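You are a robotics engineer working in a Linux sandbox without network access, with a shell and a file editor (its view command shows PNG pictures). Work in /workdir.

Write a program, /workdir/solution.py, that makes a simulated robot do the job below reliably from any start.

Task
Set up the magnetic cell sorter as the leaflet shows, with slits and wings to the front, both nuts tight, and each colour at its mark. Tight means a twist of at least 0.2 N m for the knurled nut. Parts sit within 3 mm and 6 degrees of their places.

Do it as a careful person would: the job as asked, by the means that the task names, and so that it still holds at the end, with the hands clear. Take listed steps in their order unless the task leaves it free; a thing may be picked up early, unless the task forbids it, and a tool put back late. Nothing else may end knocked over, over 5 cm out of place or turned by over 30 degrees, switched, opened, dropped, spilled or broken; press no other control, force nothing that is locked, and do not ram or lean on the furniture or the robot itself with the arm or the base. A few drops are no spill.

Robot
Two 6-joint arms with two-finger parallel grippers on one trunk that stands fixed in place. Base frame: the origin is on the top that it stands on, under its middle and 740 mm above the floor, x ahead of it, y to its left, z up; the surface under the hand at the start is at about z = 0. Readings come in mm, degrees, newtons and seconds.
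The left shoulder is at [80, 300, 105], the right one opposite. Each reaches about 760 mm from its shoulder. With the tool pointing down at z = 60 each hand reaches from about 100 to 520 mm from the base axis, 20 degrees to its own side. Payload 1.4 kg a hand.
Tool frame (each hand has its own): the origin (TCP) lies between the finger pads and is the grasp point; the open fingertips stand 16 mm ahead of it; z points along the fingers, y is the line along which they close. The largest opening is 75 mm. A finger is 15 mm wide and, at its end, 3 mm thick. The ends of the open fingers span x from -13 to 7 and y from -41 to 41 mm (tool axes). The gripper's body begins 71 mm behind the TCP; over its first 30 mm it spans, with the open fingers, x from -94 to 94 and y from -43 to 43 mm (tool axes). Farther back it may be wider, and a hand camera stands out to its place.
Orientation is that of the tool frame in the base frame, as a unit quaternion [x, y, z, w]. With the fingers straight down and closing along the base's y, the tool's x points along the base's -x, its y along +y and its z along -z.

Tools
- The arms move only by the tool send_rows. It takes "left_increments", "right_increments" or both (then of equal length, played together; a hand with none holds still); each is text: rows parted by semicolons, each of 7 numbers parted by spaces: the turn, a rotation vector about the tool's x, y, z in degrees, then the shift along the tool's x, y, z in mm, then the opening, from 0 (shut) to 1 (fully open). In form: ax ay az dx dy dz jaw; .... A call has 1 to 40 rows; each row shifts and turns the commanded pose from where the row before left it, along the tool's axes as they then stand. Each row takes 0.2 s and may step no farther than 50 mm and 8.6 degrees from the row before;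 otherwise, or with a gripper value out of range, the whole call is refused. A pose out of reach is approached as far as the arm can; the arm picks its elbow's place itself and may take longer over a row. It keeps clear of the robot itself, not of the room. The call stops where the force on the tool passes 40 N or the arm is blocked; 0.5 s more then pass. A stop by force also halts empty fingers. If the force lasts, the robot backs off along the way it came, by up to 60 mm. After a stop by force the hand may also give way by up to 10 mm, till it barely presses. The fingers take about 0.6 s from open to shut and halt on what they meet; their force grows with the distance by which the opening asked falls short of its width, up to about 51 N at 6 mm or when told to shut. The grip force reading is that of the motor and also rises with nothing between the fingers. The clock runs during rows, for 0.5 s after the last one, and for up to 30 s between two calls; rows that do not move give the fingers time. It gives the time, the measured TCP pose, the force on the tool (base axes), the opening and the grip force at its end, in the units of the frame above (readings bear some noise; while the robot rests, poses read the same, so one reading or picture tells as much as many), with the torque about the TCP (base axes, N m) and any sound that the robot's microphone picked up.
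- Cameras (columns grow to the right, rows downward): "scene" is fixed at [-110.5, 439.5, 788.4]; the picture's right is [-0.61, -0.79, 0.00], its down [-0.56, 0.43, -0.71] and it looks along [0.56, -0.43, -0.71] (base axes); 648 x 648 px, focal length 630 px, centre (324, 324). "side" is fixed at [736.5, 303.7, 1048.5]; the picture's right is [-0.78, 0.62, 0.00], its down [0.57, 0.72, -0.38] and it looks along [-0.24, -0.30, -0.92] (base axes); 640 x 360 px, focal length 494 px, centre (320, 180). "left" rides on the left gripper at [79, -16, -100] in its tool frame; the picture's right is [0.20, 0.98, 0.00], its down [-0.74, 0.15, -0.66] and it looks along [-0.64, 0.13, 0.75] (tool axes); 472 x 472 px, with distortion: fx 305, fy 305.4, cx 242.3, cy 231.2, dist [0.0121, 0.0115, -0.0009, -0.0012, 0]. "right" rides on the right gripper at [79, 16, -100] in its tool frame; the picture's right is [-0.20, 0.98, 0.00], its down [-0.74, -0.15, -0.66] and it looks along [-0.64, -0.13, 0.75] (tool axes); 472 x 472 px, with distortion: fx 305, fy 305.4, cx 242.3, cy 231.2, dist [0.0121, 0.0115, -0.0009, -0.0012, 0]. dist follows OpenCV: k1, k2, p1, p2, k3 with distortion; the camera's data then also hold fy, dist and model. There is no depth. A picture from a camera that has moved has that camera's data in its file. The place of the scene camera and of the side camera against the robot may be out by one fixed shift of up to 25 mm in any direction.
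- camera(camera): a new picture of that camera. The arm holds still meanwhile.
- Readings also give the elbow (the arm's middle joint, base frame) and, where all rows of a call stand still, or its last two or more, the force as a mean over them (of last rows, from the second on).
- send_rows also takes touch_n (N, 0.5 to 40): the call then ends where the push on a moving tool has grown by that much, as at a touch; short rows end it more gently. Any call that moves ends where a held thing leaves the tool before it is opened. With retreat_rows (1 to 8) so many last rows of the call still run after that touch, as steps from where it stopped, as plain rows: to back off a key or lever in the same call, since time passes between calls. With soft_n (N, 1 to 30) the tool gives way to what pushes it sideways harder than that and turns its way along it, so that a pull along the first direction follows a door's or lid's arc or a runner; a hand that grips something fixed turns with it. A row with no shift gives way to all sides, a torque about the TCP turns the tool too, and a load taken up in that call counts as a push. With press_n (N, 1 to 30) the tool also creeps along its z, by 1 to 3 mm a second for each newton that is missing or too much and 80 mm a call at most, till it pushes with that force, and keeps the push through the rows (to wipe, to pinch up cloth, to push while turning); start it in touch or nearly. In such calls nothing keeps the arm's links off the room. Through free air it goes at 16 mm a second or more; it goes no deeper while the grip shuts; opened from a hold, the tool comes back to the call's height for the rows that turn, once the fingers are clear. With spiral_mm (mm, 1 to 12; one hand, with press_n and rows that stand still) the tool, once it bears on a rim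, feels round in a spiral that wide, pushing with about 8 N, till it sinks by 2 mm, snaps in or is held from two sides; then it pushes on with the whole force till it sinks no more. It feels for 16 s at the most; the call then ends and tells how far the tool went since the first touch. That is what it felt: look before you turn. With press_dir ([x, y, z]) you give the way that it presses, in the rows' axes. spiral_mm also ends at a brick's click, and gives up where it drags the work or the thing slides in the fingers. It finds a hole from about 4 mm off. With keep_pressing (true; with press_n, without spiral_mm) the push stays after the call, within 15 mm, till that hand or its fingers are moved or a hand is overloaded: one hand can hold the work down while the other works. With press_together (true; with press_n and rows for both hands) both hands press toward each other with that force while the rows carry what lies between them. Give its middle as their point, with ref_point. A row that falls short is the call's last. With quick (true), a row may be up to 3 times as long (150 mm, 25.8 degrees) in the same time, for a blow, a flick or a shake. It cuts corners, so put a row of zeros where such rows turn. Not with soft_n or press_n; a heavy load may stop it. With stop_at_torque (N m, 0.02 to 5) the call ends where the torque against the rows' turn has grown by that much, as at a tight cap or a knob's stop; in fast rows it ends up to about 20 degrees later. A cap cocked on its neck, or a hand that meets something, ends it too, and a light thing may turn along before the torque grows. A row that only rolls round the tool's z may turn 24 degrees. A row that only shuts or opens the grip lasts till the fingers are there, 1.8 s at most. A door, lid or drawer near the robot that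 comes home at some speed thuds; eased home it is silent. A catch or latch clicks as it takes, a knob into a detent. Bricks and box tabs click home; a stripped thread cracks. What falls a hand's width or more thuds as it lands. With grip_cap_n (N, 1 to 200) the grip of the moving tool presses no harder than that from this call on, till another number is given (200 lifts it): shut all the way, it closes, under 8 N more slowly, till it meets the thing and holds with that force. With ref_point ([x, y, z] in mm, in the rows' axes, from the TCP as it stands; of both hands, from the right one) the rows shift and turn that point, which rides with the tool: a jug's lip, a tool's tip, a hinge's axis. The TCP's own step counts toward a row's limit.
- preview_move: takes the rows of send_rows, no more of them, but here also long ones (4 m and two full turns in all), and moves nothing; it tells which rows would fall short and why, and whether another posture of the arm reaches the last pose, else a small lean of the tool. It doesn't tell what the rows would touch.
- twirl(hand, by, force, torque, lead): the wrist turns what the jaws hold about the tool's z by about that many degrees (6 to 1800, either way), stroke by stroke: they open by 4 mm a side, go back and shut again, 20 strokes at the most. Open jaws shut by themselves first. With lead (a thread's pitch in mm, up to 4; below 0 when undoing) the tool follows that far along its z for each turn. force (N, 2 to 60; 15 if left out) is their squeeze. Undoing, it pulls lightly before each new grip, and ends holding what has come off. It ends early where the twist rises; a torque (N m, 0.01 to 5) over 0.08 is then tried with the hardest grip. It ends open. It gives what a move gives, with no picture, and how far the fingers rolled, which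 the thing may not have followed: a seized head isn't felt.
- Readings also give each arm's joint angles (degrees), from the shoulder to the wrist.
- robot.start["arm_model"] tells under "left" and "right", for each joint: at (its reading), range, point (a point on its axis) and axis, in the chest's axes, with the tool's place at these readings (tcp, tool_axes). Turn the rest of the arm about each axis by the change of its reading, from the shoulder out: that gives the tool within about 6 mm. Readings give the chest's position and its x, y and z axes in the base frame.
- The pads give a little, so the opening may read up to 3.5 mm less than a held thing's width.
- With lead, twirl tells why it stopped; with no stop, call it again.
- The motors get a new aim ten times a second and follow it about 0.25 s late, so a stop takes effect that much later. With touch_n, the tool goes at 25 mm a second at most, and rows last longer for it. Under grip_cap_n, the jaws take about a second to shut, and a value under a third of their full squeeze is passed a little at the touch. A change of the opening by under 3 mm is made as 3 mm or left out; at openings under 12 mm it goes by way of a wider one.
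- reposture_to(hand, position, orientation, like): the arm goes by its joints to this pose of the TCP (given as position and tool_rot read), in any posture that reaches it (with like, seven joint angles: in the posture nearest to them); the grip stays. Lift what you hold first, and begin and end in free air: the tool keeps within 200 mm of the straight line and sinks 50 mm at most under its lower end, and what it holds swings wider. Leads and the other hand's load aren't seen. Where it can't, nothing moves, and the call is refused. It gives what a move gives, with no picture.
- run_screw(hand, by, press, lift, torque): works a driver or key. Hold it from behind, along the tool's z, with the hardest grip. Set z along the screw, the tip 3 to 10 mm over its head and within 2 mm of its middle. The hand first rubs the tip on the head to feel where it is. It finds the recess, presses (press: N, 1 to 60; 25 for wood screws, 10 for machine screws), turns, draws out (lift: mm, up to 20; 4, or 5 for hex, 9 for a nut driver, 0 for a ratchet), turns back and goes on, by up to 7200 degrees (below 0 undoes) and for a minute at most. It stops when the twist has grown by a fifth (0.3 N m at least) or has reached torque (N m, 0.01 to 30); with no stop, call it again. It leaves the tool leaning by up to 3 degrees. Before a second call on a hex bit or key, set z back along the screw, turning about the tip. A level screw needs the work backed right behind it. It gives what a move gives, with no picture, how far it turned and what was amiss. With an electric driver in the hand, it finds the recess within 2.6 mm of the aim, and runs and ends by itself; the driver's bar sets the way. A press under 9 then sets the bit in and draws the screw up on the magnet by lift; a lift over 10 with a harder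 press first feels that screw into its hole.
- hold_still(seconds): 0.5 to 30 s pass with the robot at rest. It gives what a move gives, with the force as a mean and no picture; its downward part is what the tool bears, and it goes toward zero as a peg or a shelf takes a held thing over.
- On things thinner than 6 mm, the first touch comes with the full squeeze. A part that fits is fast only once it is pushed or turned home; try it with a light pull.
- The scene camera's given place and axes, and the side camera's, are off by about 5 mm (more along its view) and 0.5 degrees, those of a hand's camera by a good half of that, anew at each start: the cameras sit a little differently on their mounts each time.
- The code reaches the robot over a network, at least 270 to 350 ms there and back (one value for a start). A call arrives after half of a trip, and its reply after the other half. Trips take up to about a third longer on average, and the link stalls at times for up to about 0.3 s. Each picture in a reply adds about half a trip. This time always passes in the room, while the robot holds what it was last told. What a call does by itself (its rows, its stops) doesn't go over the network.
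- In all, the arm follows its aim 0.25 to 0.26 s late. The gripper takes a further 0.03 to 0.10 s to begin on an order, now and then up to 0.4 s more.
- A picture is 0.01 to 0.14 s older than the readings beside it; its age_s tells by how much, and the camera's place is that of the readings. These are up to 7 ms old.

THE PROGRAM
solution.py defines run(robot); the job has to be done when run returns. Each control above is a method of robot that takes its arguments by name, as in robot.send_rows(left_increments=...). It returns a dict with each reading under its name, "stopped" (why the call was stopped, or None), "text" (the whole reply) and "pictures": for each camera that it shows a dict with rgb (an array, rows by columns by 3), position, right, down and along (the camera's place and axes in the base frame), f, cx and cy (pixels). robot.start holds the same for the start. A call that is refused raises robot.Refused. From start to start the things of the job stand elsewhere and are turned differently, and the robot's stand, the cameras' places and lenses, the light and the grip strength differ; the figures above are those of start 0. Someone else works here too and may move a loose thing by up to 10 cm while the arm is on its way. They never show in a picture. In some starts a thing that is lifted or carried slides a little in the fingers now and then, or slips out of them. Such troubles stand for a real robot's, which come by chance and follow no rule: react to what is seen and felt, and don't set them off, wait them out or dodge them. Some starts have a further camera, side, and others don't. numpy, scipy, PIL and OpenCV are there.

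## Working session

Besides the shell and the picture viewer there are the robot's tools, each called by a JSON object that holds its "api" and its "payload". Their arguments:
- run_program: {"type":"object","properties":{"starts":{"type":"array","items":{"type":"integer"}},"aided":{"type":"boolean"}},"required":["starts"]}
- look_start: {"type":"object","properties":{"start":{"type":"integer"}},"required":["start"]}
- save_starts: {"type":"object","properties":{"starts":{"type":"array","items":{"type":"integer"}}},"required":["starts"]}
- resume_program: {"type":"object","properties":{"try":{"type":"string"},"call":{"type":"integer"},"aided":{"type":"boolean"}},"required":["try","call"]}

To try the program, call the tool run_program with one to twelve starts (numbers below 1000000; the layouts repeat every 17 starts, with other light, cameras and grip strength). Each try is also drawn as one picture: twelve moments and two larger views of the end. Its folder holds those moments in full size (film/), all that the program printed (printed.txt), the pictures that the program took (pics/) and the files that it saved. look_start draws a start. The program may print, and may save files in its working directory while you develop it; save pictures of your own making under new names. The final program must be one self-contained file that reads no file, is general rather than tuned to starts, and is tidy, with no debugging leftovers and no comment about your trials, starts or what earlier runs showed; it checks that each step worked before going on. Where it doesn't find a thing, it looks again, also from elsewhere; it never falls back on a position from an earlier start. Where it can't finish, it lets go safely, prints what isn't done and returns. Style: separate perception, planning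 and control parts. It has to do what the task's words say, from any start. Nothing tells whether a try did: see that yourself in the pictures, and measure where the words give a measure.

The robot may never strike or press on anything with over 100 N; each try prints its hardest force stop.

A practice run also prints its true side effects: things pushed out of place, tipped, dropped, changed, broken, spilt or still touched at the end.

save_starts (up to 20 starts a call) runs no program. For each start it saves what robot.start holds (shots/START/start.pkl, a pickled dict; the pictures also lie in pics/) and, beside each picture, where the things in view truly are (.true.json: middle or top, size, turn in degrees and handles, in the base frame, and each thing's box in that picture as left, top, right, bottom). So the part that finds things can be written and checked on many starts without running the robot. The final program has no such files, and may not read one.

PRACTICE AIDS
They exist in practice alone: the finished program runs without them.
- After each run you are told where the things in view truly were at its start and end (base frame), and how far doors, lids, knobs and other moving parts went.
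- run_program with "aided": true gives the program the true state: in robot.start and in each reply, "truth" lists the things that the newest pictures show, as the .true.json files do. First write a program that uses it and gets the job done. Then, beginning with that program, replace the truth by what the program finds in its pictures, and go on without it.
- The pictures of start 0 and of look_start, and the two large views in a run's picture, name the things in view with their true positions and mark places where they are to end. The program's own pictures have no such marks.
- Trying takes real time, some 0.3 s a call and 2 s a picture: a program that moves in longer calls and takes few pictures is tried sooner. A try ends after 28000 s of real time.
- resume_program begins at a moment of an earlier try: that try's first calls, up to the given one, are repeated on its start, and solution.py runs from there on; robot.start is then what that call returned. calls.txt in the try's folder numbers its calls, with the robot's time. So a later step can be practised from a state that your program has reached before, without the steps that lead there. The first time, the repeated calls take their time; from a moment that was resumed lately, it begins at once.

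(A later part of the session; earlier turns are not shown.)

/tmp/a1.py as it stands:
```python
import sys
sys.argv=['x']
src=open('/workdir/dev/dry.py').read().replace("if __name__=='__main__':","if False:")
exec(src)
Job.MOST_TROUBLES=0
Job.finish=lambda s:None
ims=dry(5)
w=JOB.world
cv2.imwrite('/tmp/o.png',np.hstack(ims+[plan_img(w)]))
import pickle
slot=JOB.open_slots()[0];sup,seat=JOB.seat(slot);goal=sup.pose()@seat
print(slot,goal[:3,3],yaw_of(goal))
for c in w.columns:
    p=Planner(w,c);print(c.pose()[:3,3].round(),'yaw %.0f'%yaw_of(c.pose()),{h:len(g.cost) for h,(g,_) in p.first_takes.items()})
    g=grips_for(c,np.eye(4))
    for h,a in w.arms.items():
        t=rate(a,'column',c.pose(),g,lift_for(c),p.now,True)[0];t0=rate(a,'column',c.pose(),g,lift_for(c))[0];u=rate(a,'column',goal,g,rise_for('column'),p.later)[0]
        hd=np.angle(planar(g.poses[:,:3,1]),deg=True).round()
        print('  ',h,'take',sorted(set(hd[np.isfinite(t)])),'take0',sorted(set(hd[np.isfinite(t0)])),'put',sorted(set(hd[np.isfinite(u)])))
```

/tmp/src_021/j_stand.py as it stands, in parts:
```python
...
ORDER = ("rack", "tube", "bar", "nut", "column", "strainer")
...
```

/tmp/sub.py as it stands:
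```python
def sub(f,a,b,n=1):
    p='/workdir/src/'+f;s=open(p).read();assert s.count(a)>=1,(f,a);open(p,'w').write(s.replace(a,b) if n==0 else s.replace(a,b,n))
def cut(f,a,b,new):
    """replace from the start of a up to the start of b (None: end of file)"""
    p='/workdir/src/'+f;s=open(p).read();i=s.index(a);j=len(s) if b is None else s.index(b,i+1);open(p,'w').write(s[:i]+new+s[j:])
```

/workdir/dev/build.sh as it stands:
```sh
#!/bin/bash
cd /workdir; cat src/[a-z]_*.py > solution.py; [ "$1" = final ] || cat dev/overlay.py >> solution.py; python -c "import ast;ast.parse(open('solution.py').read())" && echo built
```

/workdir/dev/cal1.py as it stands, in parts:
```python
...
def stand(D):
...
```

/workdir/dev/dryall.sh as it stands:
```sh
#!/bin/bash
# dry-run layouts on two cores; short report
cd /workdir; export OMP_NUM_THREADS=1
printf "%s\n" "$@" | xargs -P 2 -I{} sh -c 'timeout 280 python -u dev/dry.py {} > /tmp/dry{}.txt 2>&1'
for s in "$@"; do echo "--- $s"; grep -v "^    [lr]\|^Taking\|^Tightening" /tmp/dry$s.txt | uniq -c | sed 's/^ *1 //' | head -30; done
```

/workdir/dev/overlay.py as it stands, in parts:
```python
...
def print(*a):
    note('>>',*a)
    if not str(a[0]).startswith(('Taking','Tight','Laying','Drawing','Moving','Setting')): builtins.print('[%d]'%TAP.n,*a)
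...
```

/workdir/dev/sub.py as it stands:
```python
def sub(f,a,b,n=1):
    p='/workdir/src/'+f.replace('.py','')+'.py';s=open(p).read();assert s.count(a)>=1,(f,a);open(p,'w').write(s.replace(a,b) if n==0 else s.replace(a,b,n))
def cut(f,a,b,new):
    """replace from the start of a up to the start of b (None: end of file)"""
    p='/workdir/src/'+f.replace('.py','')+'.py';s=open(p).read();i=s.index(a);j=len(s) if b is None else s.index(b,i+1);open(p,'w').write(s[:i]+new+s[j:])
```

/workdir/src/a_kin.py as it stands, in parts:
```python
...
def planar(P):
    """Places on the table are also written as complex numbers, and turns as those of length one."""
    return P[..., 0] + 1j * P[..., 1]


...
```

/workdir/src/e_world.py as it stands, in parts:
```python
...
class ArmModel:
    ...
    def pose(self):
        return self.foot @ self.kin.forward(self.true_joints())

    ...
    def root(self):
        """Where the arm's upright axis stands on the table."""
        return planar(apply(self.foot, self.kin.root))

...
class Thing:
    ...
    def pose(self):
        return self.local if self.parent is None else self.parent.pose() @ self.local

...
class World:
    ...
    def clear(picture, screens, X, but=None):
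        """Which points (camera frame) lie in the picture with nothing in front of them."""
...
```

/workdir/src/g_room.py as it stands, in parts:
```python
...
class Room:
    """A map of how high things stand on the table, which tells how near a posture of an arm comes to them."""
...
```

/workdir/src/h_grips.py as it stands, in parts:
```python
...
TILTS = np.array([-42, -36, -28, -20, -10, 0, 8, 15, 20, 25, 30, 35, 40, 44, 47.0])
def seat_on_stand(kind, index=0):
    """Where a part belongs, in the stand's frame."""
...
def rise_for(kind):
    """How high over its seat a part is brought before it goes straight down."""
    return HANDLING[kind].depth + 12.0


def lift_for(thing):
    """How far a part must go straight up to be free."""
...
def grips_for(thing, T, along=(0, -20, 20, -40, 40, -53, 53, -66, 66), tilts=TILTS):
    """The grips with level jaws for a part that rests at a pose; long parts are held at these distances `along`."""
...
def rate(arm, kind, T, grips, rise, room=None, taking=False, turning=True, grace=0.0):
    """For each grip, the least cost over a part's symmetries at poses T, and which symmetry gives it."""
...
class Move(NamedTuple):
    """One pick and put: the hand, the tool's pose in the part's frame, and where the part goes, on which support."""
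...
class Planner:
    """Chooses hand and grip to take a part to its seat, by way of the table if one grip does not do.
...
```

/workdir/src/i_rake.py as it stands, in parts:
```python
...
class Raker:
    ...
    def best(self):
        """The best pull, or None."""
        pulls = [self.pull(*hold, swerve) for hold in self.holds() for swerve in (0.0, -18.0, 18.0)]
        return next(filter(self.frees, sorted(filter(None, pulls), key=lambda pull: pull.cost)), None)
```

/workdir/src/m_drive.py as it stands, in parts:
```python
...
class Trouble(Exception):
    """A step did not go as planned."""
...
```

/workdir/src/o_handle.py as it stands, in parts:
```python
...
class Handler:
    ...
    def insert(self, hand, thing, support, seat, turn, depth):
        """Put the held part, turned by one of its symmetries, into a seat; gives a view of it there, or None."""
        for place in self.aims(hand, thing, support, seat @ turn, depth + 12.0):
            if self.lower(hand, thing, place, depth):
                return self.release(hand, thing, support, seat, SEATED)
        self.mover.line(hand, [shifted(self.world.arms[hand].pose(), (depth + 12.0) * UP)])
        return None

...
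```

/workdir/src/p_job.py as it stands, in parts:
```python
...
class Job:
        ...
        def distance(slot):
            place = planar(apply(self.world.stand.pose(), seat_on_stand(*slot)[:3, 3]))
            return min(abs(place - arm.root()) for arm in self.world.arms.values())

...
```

View /tmp/o.png

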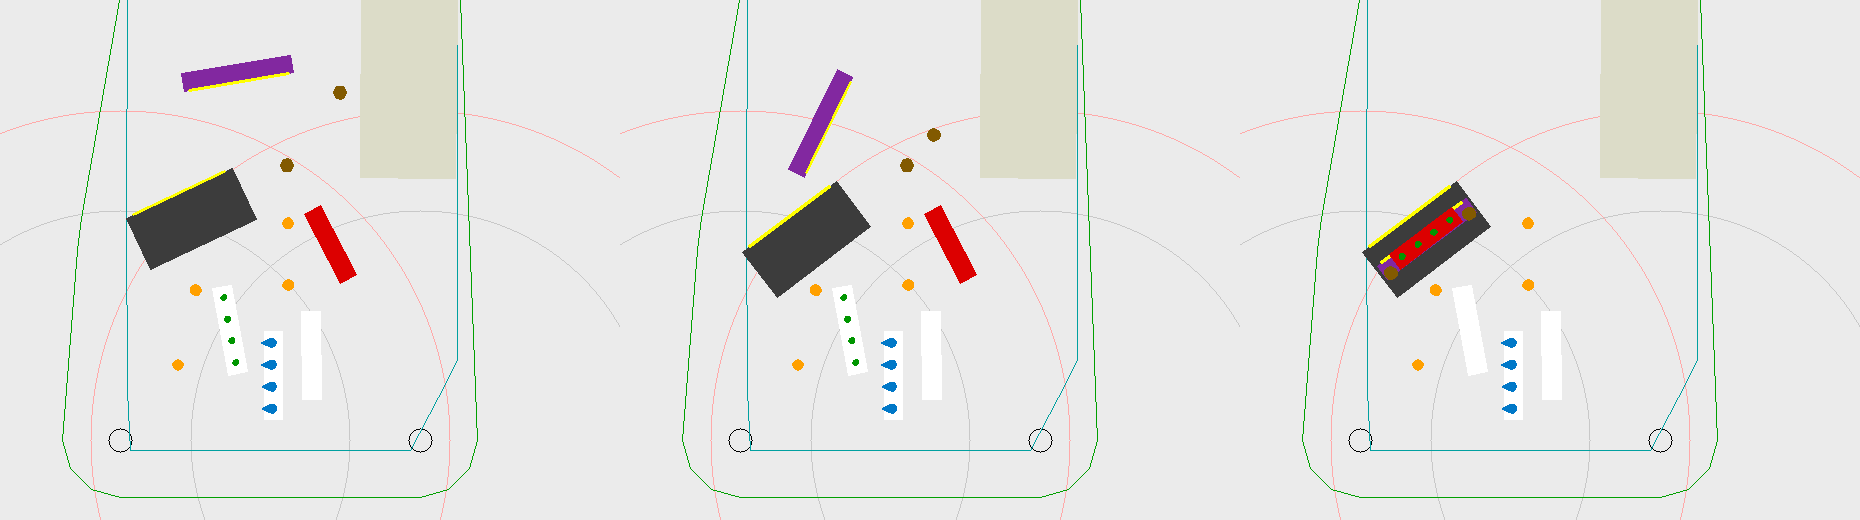

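```bash
cd /workdir && cat >> /tmp/a1.py <<'EOF'
a=w.arms['left'];g=grips_for(w.columns[0],np.eye(4))
hd=np.angle(planar(g.poses[:,:3,1]),deg=True).round();tl=np.degrees(np.arccos(-g.poses[:,2,2])).round()*np.sign(g.poses[:,2,0]*1.0+1e-9)
def tab(name,c):
    print(name)
    for h in sorted(set(hd)):
        if np.isfinite(c[hd==h]).any(): print('  %5.0f'%h,' '.join('%5.1f'%x if np.isfinite(x) else '    -' for x in c[hd==h]))
print('       ',' '.join('%5.0f'%t for t in TILTS))
c=w.columns[0];p=Planner(w,c)
tab('take',rate(a,'column',c.pose(),g,lift_for(c),p.now,True)[0])
tab('put',rate(a,'column',goal,g,rise_for('column'),p.later)[0])
tab('put free',rate(a,'column',goal,g,rise_for('column'))[0])
for i in range(4):
    sup,seat=JOB.seat(('column',i));print(i,[(Planner(w,c).best(sup.pose()@seat) or Move(np.inf,0,0,0,0)).cost for c in w.columns])
T=w.stand.pose();F=JOB.fitness
for i in (0,3):
    seat=planar((T@seat_on_stand('column',i))[:3,3]);out=seat-a.root();print(abs(out),np.angle(planar(T[:3,0])/out,deg=True)%360)
print(F.TURNS);print(F.tables['left','column'][11:16].round())
EOF
OMP_NUM_THREADS=1 python /tmp/a1.py 2>&1 | tail -48 | sed 's/np.float64//g'
```

```text
Taking the nut.
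    left [ 410. -140.] tilt 30
Tightening the nut.
   stroke left 136.0 tilt 35
Giving up: no column can be brought to its seat.
== layout 5 robot time 814 cpu 29
('column', 0) [499.86 120.08  97.09] 127.22973636816961
[255.  -3.   7.] yaw -180 {'left': 30, 'right': 32}
   left take [(-162.0), (-126.0), (-90.0), (-54.0), (90.0), (126.0), (162.0)] take0 [(-162.0), (-126.0), (-90.0), (-54.0), (90.0), (126.0), (162.0)] put [(-90.0), (-54.0), (-18.0)]
   right take [(-162.0), (-126.0), (-90.0), (-54.0), (-18.0), (18.0), (54.0)] take0 [(-162.0), (-126.0), (-90.0), (-54.0), (-18.0), (18.0), (54.0), (90.0)] put []
[211.  -4.   7.] yaw -180 {'left': 16, 'right': 16}
   left take [(-162.0), (-126.0), (-90.0), (90.0), (126.0), (162.0)] take0 [(-162.0), (-126.0), (-90.0), (-54.0), (90.0), (126.0), (162.0)] put [(-90.0), (-54.0), (-18.0)]
   right take [(-126.0), (-90.0), (-54.0), (-18.0), (18.0), (54.0), (90.0)] take0 [(-126.0), (-90.0), (-54.0), (-18.0), (18.0), (54.0), (90.0)] put []
[167.  -4.   7.] yaw -180 {'left': 9, 'right': 11}
   left take [(-162.0), (-90.0), (90.0), (126.0), (162.0)] take0 [(-162.0), (-126.0), (-90.0), (-54.0), (90.0), (126.0), (162.0)] put [(-90.0), (-54.0), (-18.0)]
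   right take [(-126.0), (-90.0), (-54.0), (-18.0), (18.0), (54.0), (90.0)] take0 [(-126.0), (-90.0), (-54.0), (-18.0), (18.0), (54.0), (90.0)] put []
[123.  -4.   7.] yaw -180 {'left': 11, 'right': 10}
   left take [(-162.0), (90.0), (162.0)] take0 [(-162.0), (-126.0), (-90.0), (-54.0), (54.0), (90.0), (126.0), (162.0)] put [(-90.0), (-54.0), (-18.0)]
   right take [(-18.0), (18.0), (90.0)] take0 [(-126.0), (-90.0), (-54.0), (-18.0), (18.0), (54.0), (90.0)] put []
          -42   -36   -28   -20   -10     0     8    15    20    25    30    35    40    44    47
take
   -162     -     -     -     -     -     -   3.0   3.4     -     -     -     -     -     -     -
   -126     -     -     -     -     -     -   1.3   2.9   2.9     -     -     -     -     -     -
    -90     -     -     -     -     -   2.6   1.4   1.3   1.5   1.5   1.7     -     -     -     -
    -54     -   3.0   2.2   2.0   1.8   2.2   2.7     -     -     -     -     -     -     -     -
     90     -     -     -     -     -   4.5     -     -     -     -     -     -     -     -     -
    126     -     -     -     -     -     -     -   4.1   4.2   4.5   3.4     -     -     -     -
    162     -     -     -     -     -     -     -   3.9   3.1   3.1   3.1   3.2   3.3   3.4   3.5
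put
    -90     -     -     -     -     -     -     -     -     -     -     -   1.5   1.4   1.3   3.5
    -54     -     -     -     -     -     -     -     -     -     -   1.7   1.2   1.1   1.1   1.1
    -18     -     -     -     -     -     -     -     -     -     -     -     -   1.7   1.6   1.6
put free
    -90     -     -     -     -     -     -     -     -     -     -     -   0.5   0.4   0.3   0.3
    -54     -     -     -     -     -     -     -     -     -     -   0.7   0.2   0.1   0.1   0.1
    -18     -     -     -     -     -     -     -     -     -     -     -     -   0.7   0.6   0.6
0 [inf, inf, inf, inf]
1 [(4.870519030820379), (6.605314042946139), inf, inf]
2 [(4.575025270033229), (6.3098202821589915), inf, inf]
3 [(4.619772671218501), (5.710996973575954), inf, inf]
465.4628218514767 150.51853164023032
365.799783656613 141.22767392178787
[  0.  12.  24.  36.  48.  60.  72.  84.  96. 108. 120. 132. 144. 156. 168. 180. 192. 204. 216. 228. 240. 252. 264. 276. 288. 300. 312. 324. 336. 348. 360.]
[[ 3.  6. 30. 80. 80. 80. 80. 80. 80. 80. 29.  6.  5.  4.  4.  4.  3.  2.  2.  1.  1.  1.  1.  1.  1.  2.  2.  2.  2.  3.  3.]
 [ 4. 27. 31. 80. 80. 80. 80. 80. 80. 80. 29.  6.  5.  5.  4.  4.  4.  3.  2.  1.  1.  1.  1.  1.  1.  2.  2.  2.  2.  3.  3.]
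 [ 4. 27. 80. 80. 80. 80. 80. 80. 80. 80. 29. 28.  5.  5.  4.  4.  4.  3.  2.  2.  1.  1.  1.  1.  2.  2.  2.  2.  3.  3.  4.]
 [ 5. 27. 80. 80. 80. 80. 80. 80. 80. 80. 80. 28.  6.  5.  5.  4.  4.  3.  2.  2.  1.  1.  1.  2.  2.  2.  2.  2.  3.  4.  4.]
 [27. 30. 80. 80. 80. 80. 80. 80. 80. 80. 80. 28.  6.  5.  5.  4.  4.  4.  3.  2.  2.  2.  2.  2.  2.  2.  2.  3.  3.  5.  5.]]
```

```bash
cd /workdir && cat > /tmp/e1.py <<'EOF'
import sys; sys.path.insert(0,'dev')
from sub import sub,cut
sub('j_stand','''        room = Room(world, [world.stand, world.rack, world.bar, *world.columns, *world.strainers])
''','''        movable = [thing for thing in world.things if thing.kind in ("stand", *ORDER) and thing.kind != "column"]
        rooms = {column: Room(world, [column, *movable]) for column in world.columns if column.known}
''')
sub('j_stand','''                    taking = np.array([rate(arm, kind, c.pose(), grips, lift_for(c), room, True)[0]
                                       for c in world.columns if c.known] or [0.0])
''','''                    taking = np.array([rate(arm, kind, column.pose(), grips, lift_for(column), room, True)[0]
                                       for column, room in rooms.items()] or [0.0])
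''')
sub('p_job','''        self.filled, self.tight, self.refused, self.asides = {}, set(), set(), Counter()
''','''        self.filled, self.tight, self.refused, self.asides, self.put_off = {}, set(), set(), Counter(), Counter()
''')
sub('p_job','''key=lambda s: (ORDER.index(s[0]), -distance(s) if self.world.stand.known else 0))''','''key=lambda s: (ORDER.index(s[0]), self.put_off[s], -distance(s) if self.world.stand.known else 0))''')
sub('p_job','''        self.tight.discard(thing)
''','''        self.tight.discard(thing)
        self.put_off.clear()
''')
sub('p_job','''                raise Trouble(f"no {slot[0]} can''','''                self.put_off[slot] += 1
                raise Trouble(f"no {slot[0]} can''')
EOF
python /tmp/e1.py; time dev/dryall.sh 5 0 1 2 3 4 6 7 8 9 10 13
```

```text
--- 5
Drawing the bar nearer.
Drawing the nut nearer.
   !! room -0.1
Setting the orange strainer aside.
      2 Moving the stand.
Laying the rack down for another grip.
      2 Laying the bar down for another grip.
   stroke left 128.0 tilt 40
   stroke left 120.0 tilt 25
      2 Laying the column down for another grip.
The sorter is set up.
== layout 5 robot time 1183 cpu 33
--- 0
Drawing the rack nearer.
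Moving the stand.
Laying the bar down for another grip.
   stroke right 136.0 tilt 47
Drawing the nut nearer.
Laying the nut down for another grip.
   stroke left 136.0 tilt 40
Laying the yellow strainer down for another grip.
The sorter is set up.
== layout 0 robot time 1042 cpu 26
--- 1
Drawing the bar nearer.
Drawing the nut nearer.
      2 Moving the stand.
Laying the rack down for another grip.
Laying the bar down for another grip.
   stroke right 128.0 tilt 47
Laying the nut down for another grip.
   stroke right 128.0 tilt 25
Laying the column down for another grip.
Laying the yellow strainer down for another grip.
The sorter is set up.
== layout 1 robot time 1119 cpu 25
--- 2
Drawing the bar nearer.
Setting the yellow strainer aside.
      3 Moving the stand.
Laying the rack down for another grip.
Laying the bar down for another grip.
   stroke right 128.0 tilt 40
Laying the nut down for another grip.
   stroke right 108.0 tilt 20
The sorter is set up.
== layout 2 robot time 1121 cpu 31
--- 3
Drawing the bar nearer.
Drawing the nut nearer.
Setting the orange strainer aside.
      2 Moving the stand.
Laying the rack down for another grip.
Laying the bar down for another grip.
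   stroke right 136.0 tilt 44
Laying the nut down for another grip.
   stroke right 120.0 tilt 25
The sorter is set up.
== layout 3 robot time 1099 cpu 32
--- 4
Drawing the bar nearer.
   !! room -3.5
   !! room -1.6
      2 Moving the stand.
   stroke right 120.0 tilt 35
Drawing the nut nearer.
Laying the nut down for another grip.
   stroke right 120.0 tilt 25
The sorter is set up.
== layout 4 robot time 1030 cpu 19
--- 6
      2 Moving the stand.
Laying the rack down for another grip.
Laying the bar down for another grip.
   stroke right 128.0 tilt 47
Drawing the nut nearer.
   !! room -4.4
   !! room -3.0
   !! room -1.2
Laying the nut down for another grip.
   stroke right 116.0 tilt 20
      2 Laying the column down for another grip.
The sorter is set up.
== layout 6 robot time 1121 cpu 25
--- 7
Drawing the rack nearer.
Setting the bar aside.
Setting the rack aside.
Moving the stand.
Drawing the nut nearer.
   !! room -4.1
   !! room -1.2
Drawing the nut nearer.
   !! room -4.7
   !! room -0.9
      2 Moving the stand.
Laying the nut down for another grip.
   stroke left 128.0 tilt 44
Drawing the nut nearer.
   !! room -6.0
   !! room -5.1
   !! room -4.2
   stroke left 120.0 tilt 25
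The sorter is set up.
== layout 7 robot time 1168 cpu 46
--- 8
      2 Drawing the nut nearer.
   !! room -0.8
      2 Drawing the nut nearer.
   !! room -1.7
      3 Moving the stand.
Laying the rack down for another grip.
      2 Laying the bar down for another grip.
   stroke left 124.0 tilt 47
   stroke left 128.0 tilt 25
      2 Laying the column down for another grip.
The sorter is set up.
== layout 8 robot time 1221 cpu 38
--- 9
      2 Moving the stand.
   stroke right 128.0 tilt 44
   stroke left 132.0 tilt 35
      3 Laying the column down for another grip.
The sorter is set up.
== layout 9 robot time 1024 cpu 21
--- 10
Drawing the nut nearer.
   !! room -4.8
   !! room -1.1
Setting the rack aside.
      4 Moving the stand.
   stroke right 128.0 tilt 44
   stroke right 136.0 tilt 35
      2 Laying the column down for another grip.
Laying the orange strainer down for another grip.
The sorter is set up.
== layout 10 robot time 1125 cpu 36
--- 13
Laying the rack down for another grip.
Laying the bar down for another grip.
   stroke right 136.0 tilt 47
   stroke right 124.0 tilt 30
The sorter is set up.
== layout 13 robot time 917 cpu 19
real	3m5.038s
user	5m37.871s
sys	0m14.484s
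```

```bash
cd /workdir && dev/build.sh && rm -rf /tmp/src_024 && cp -r src /tmp/src_024; df -h /workdir | tail -1
```

```text
built
/dev/vda        252G  4.2G   77G   6% /
```

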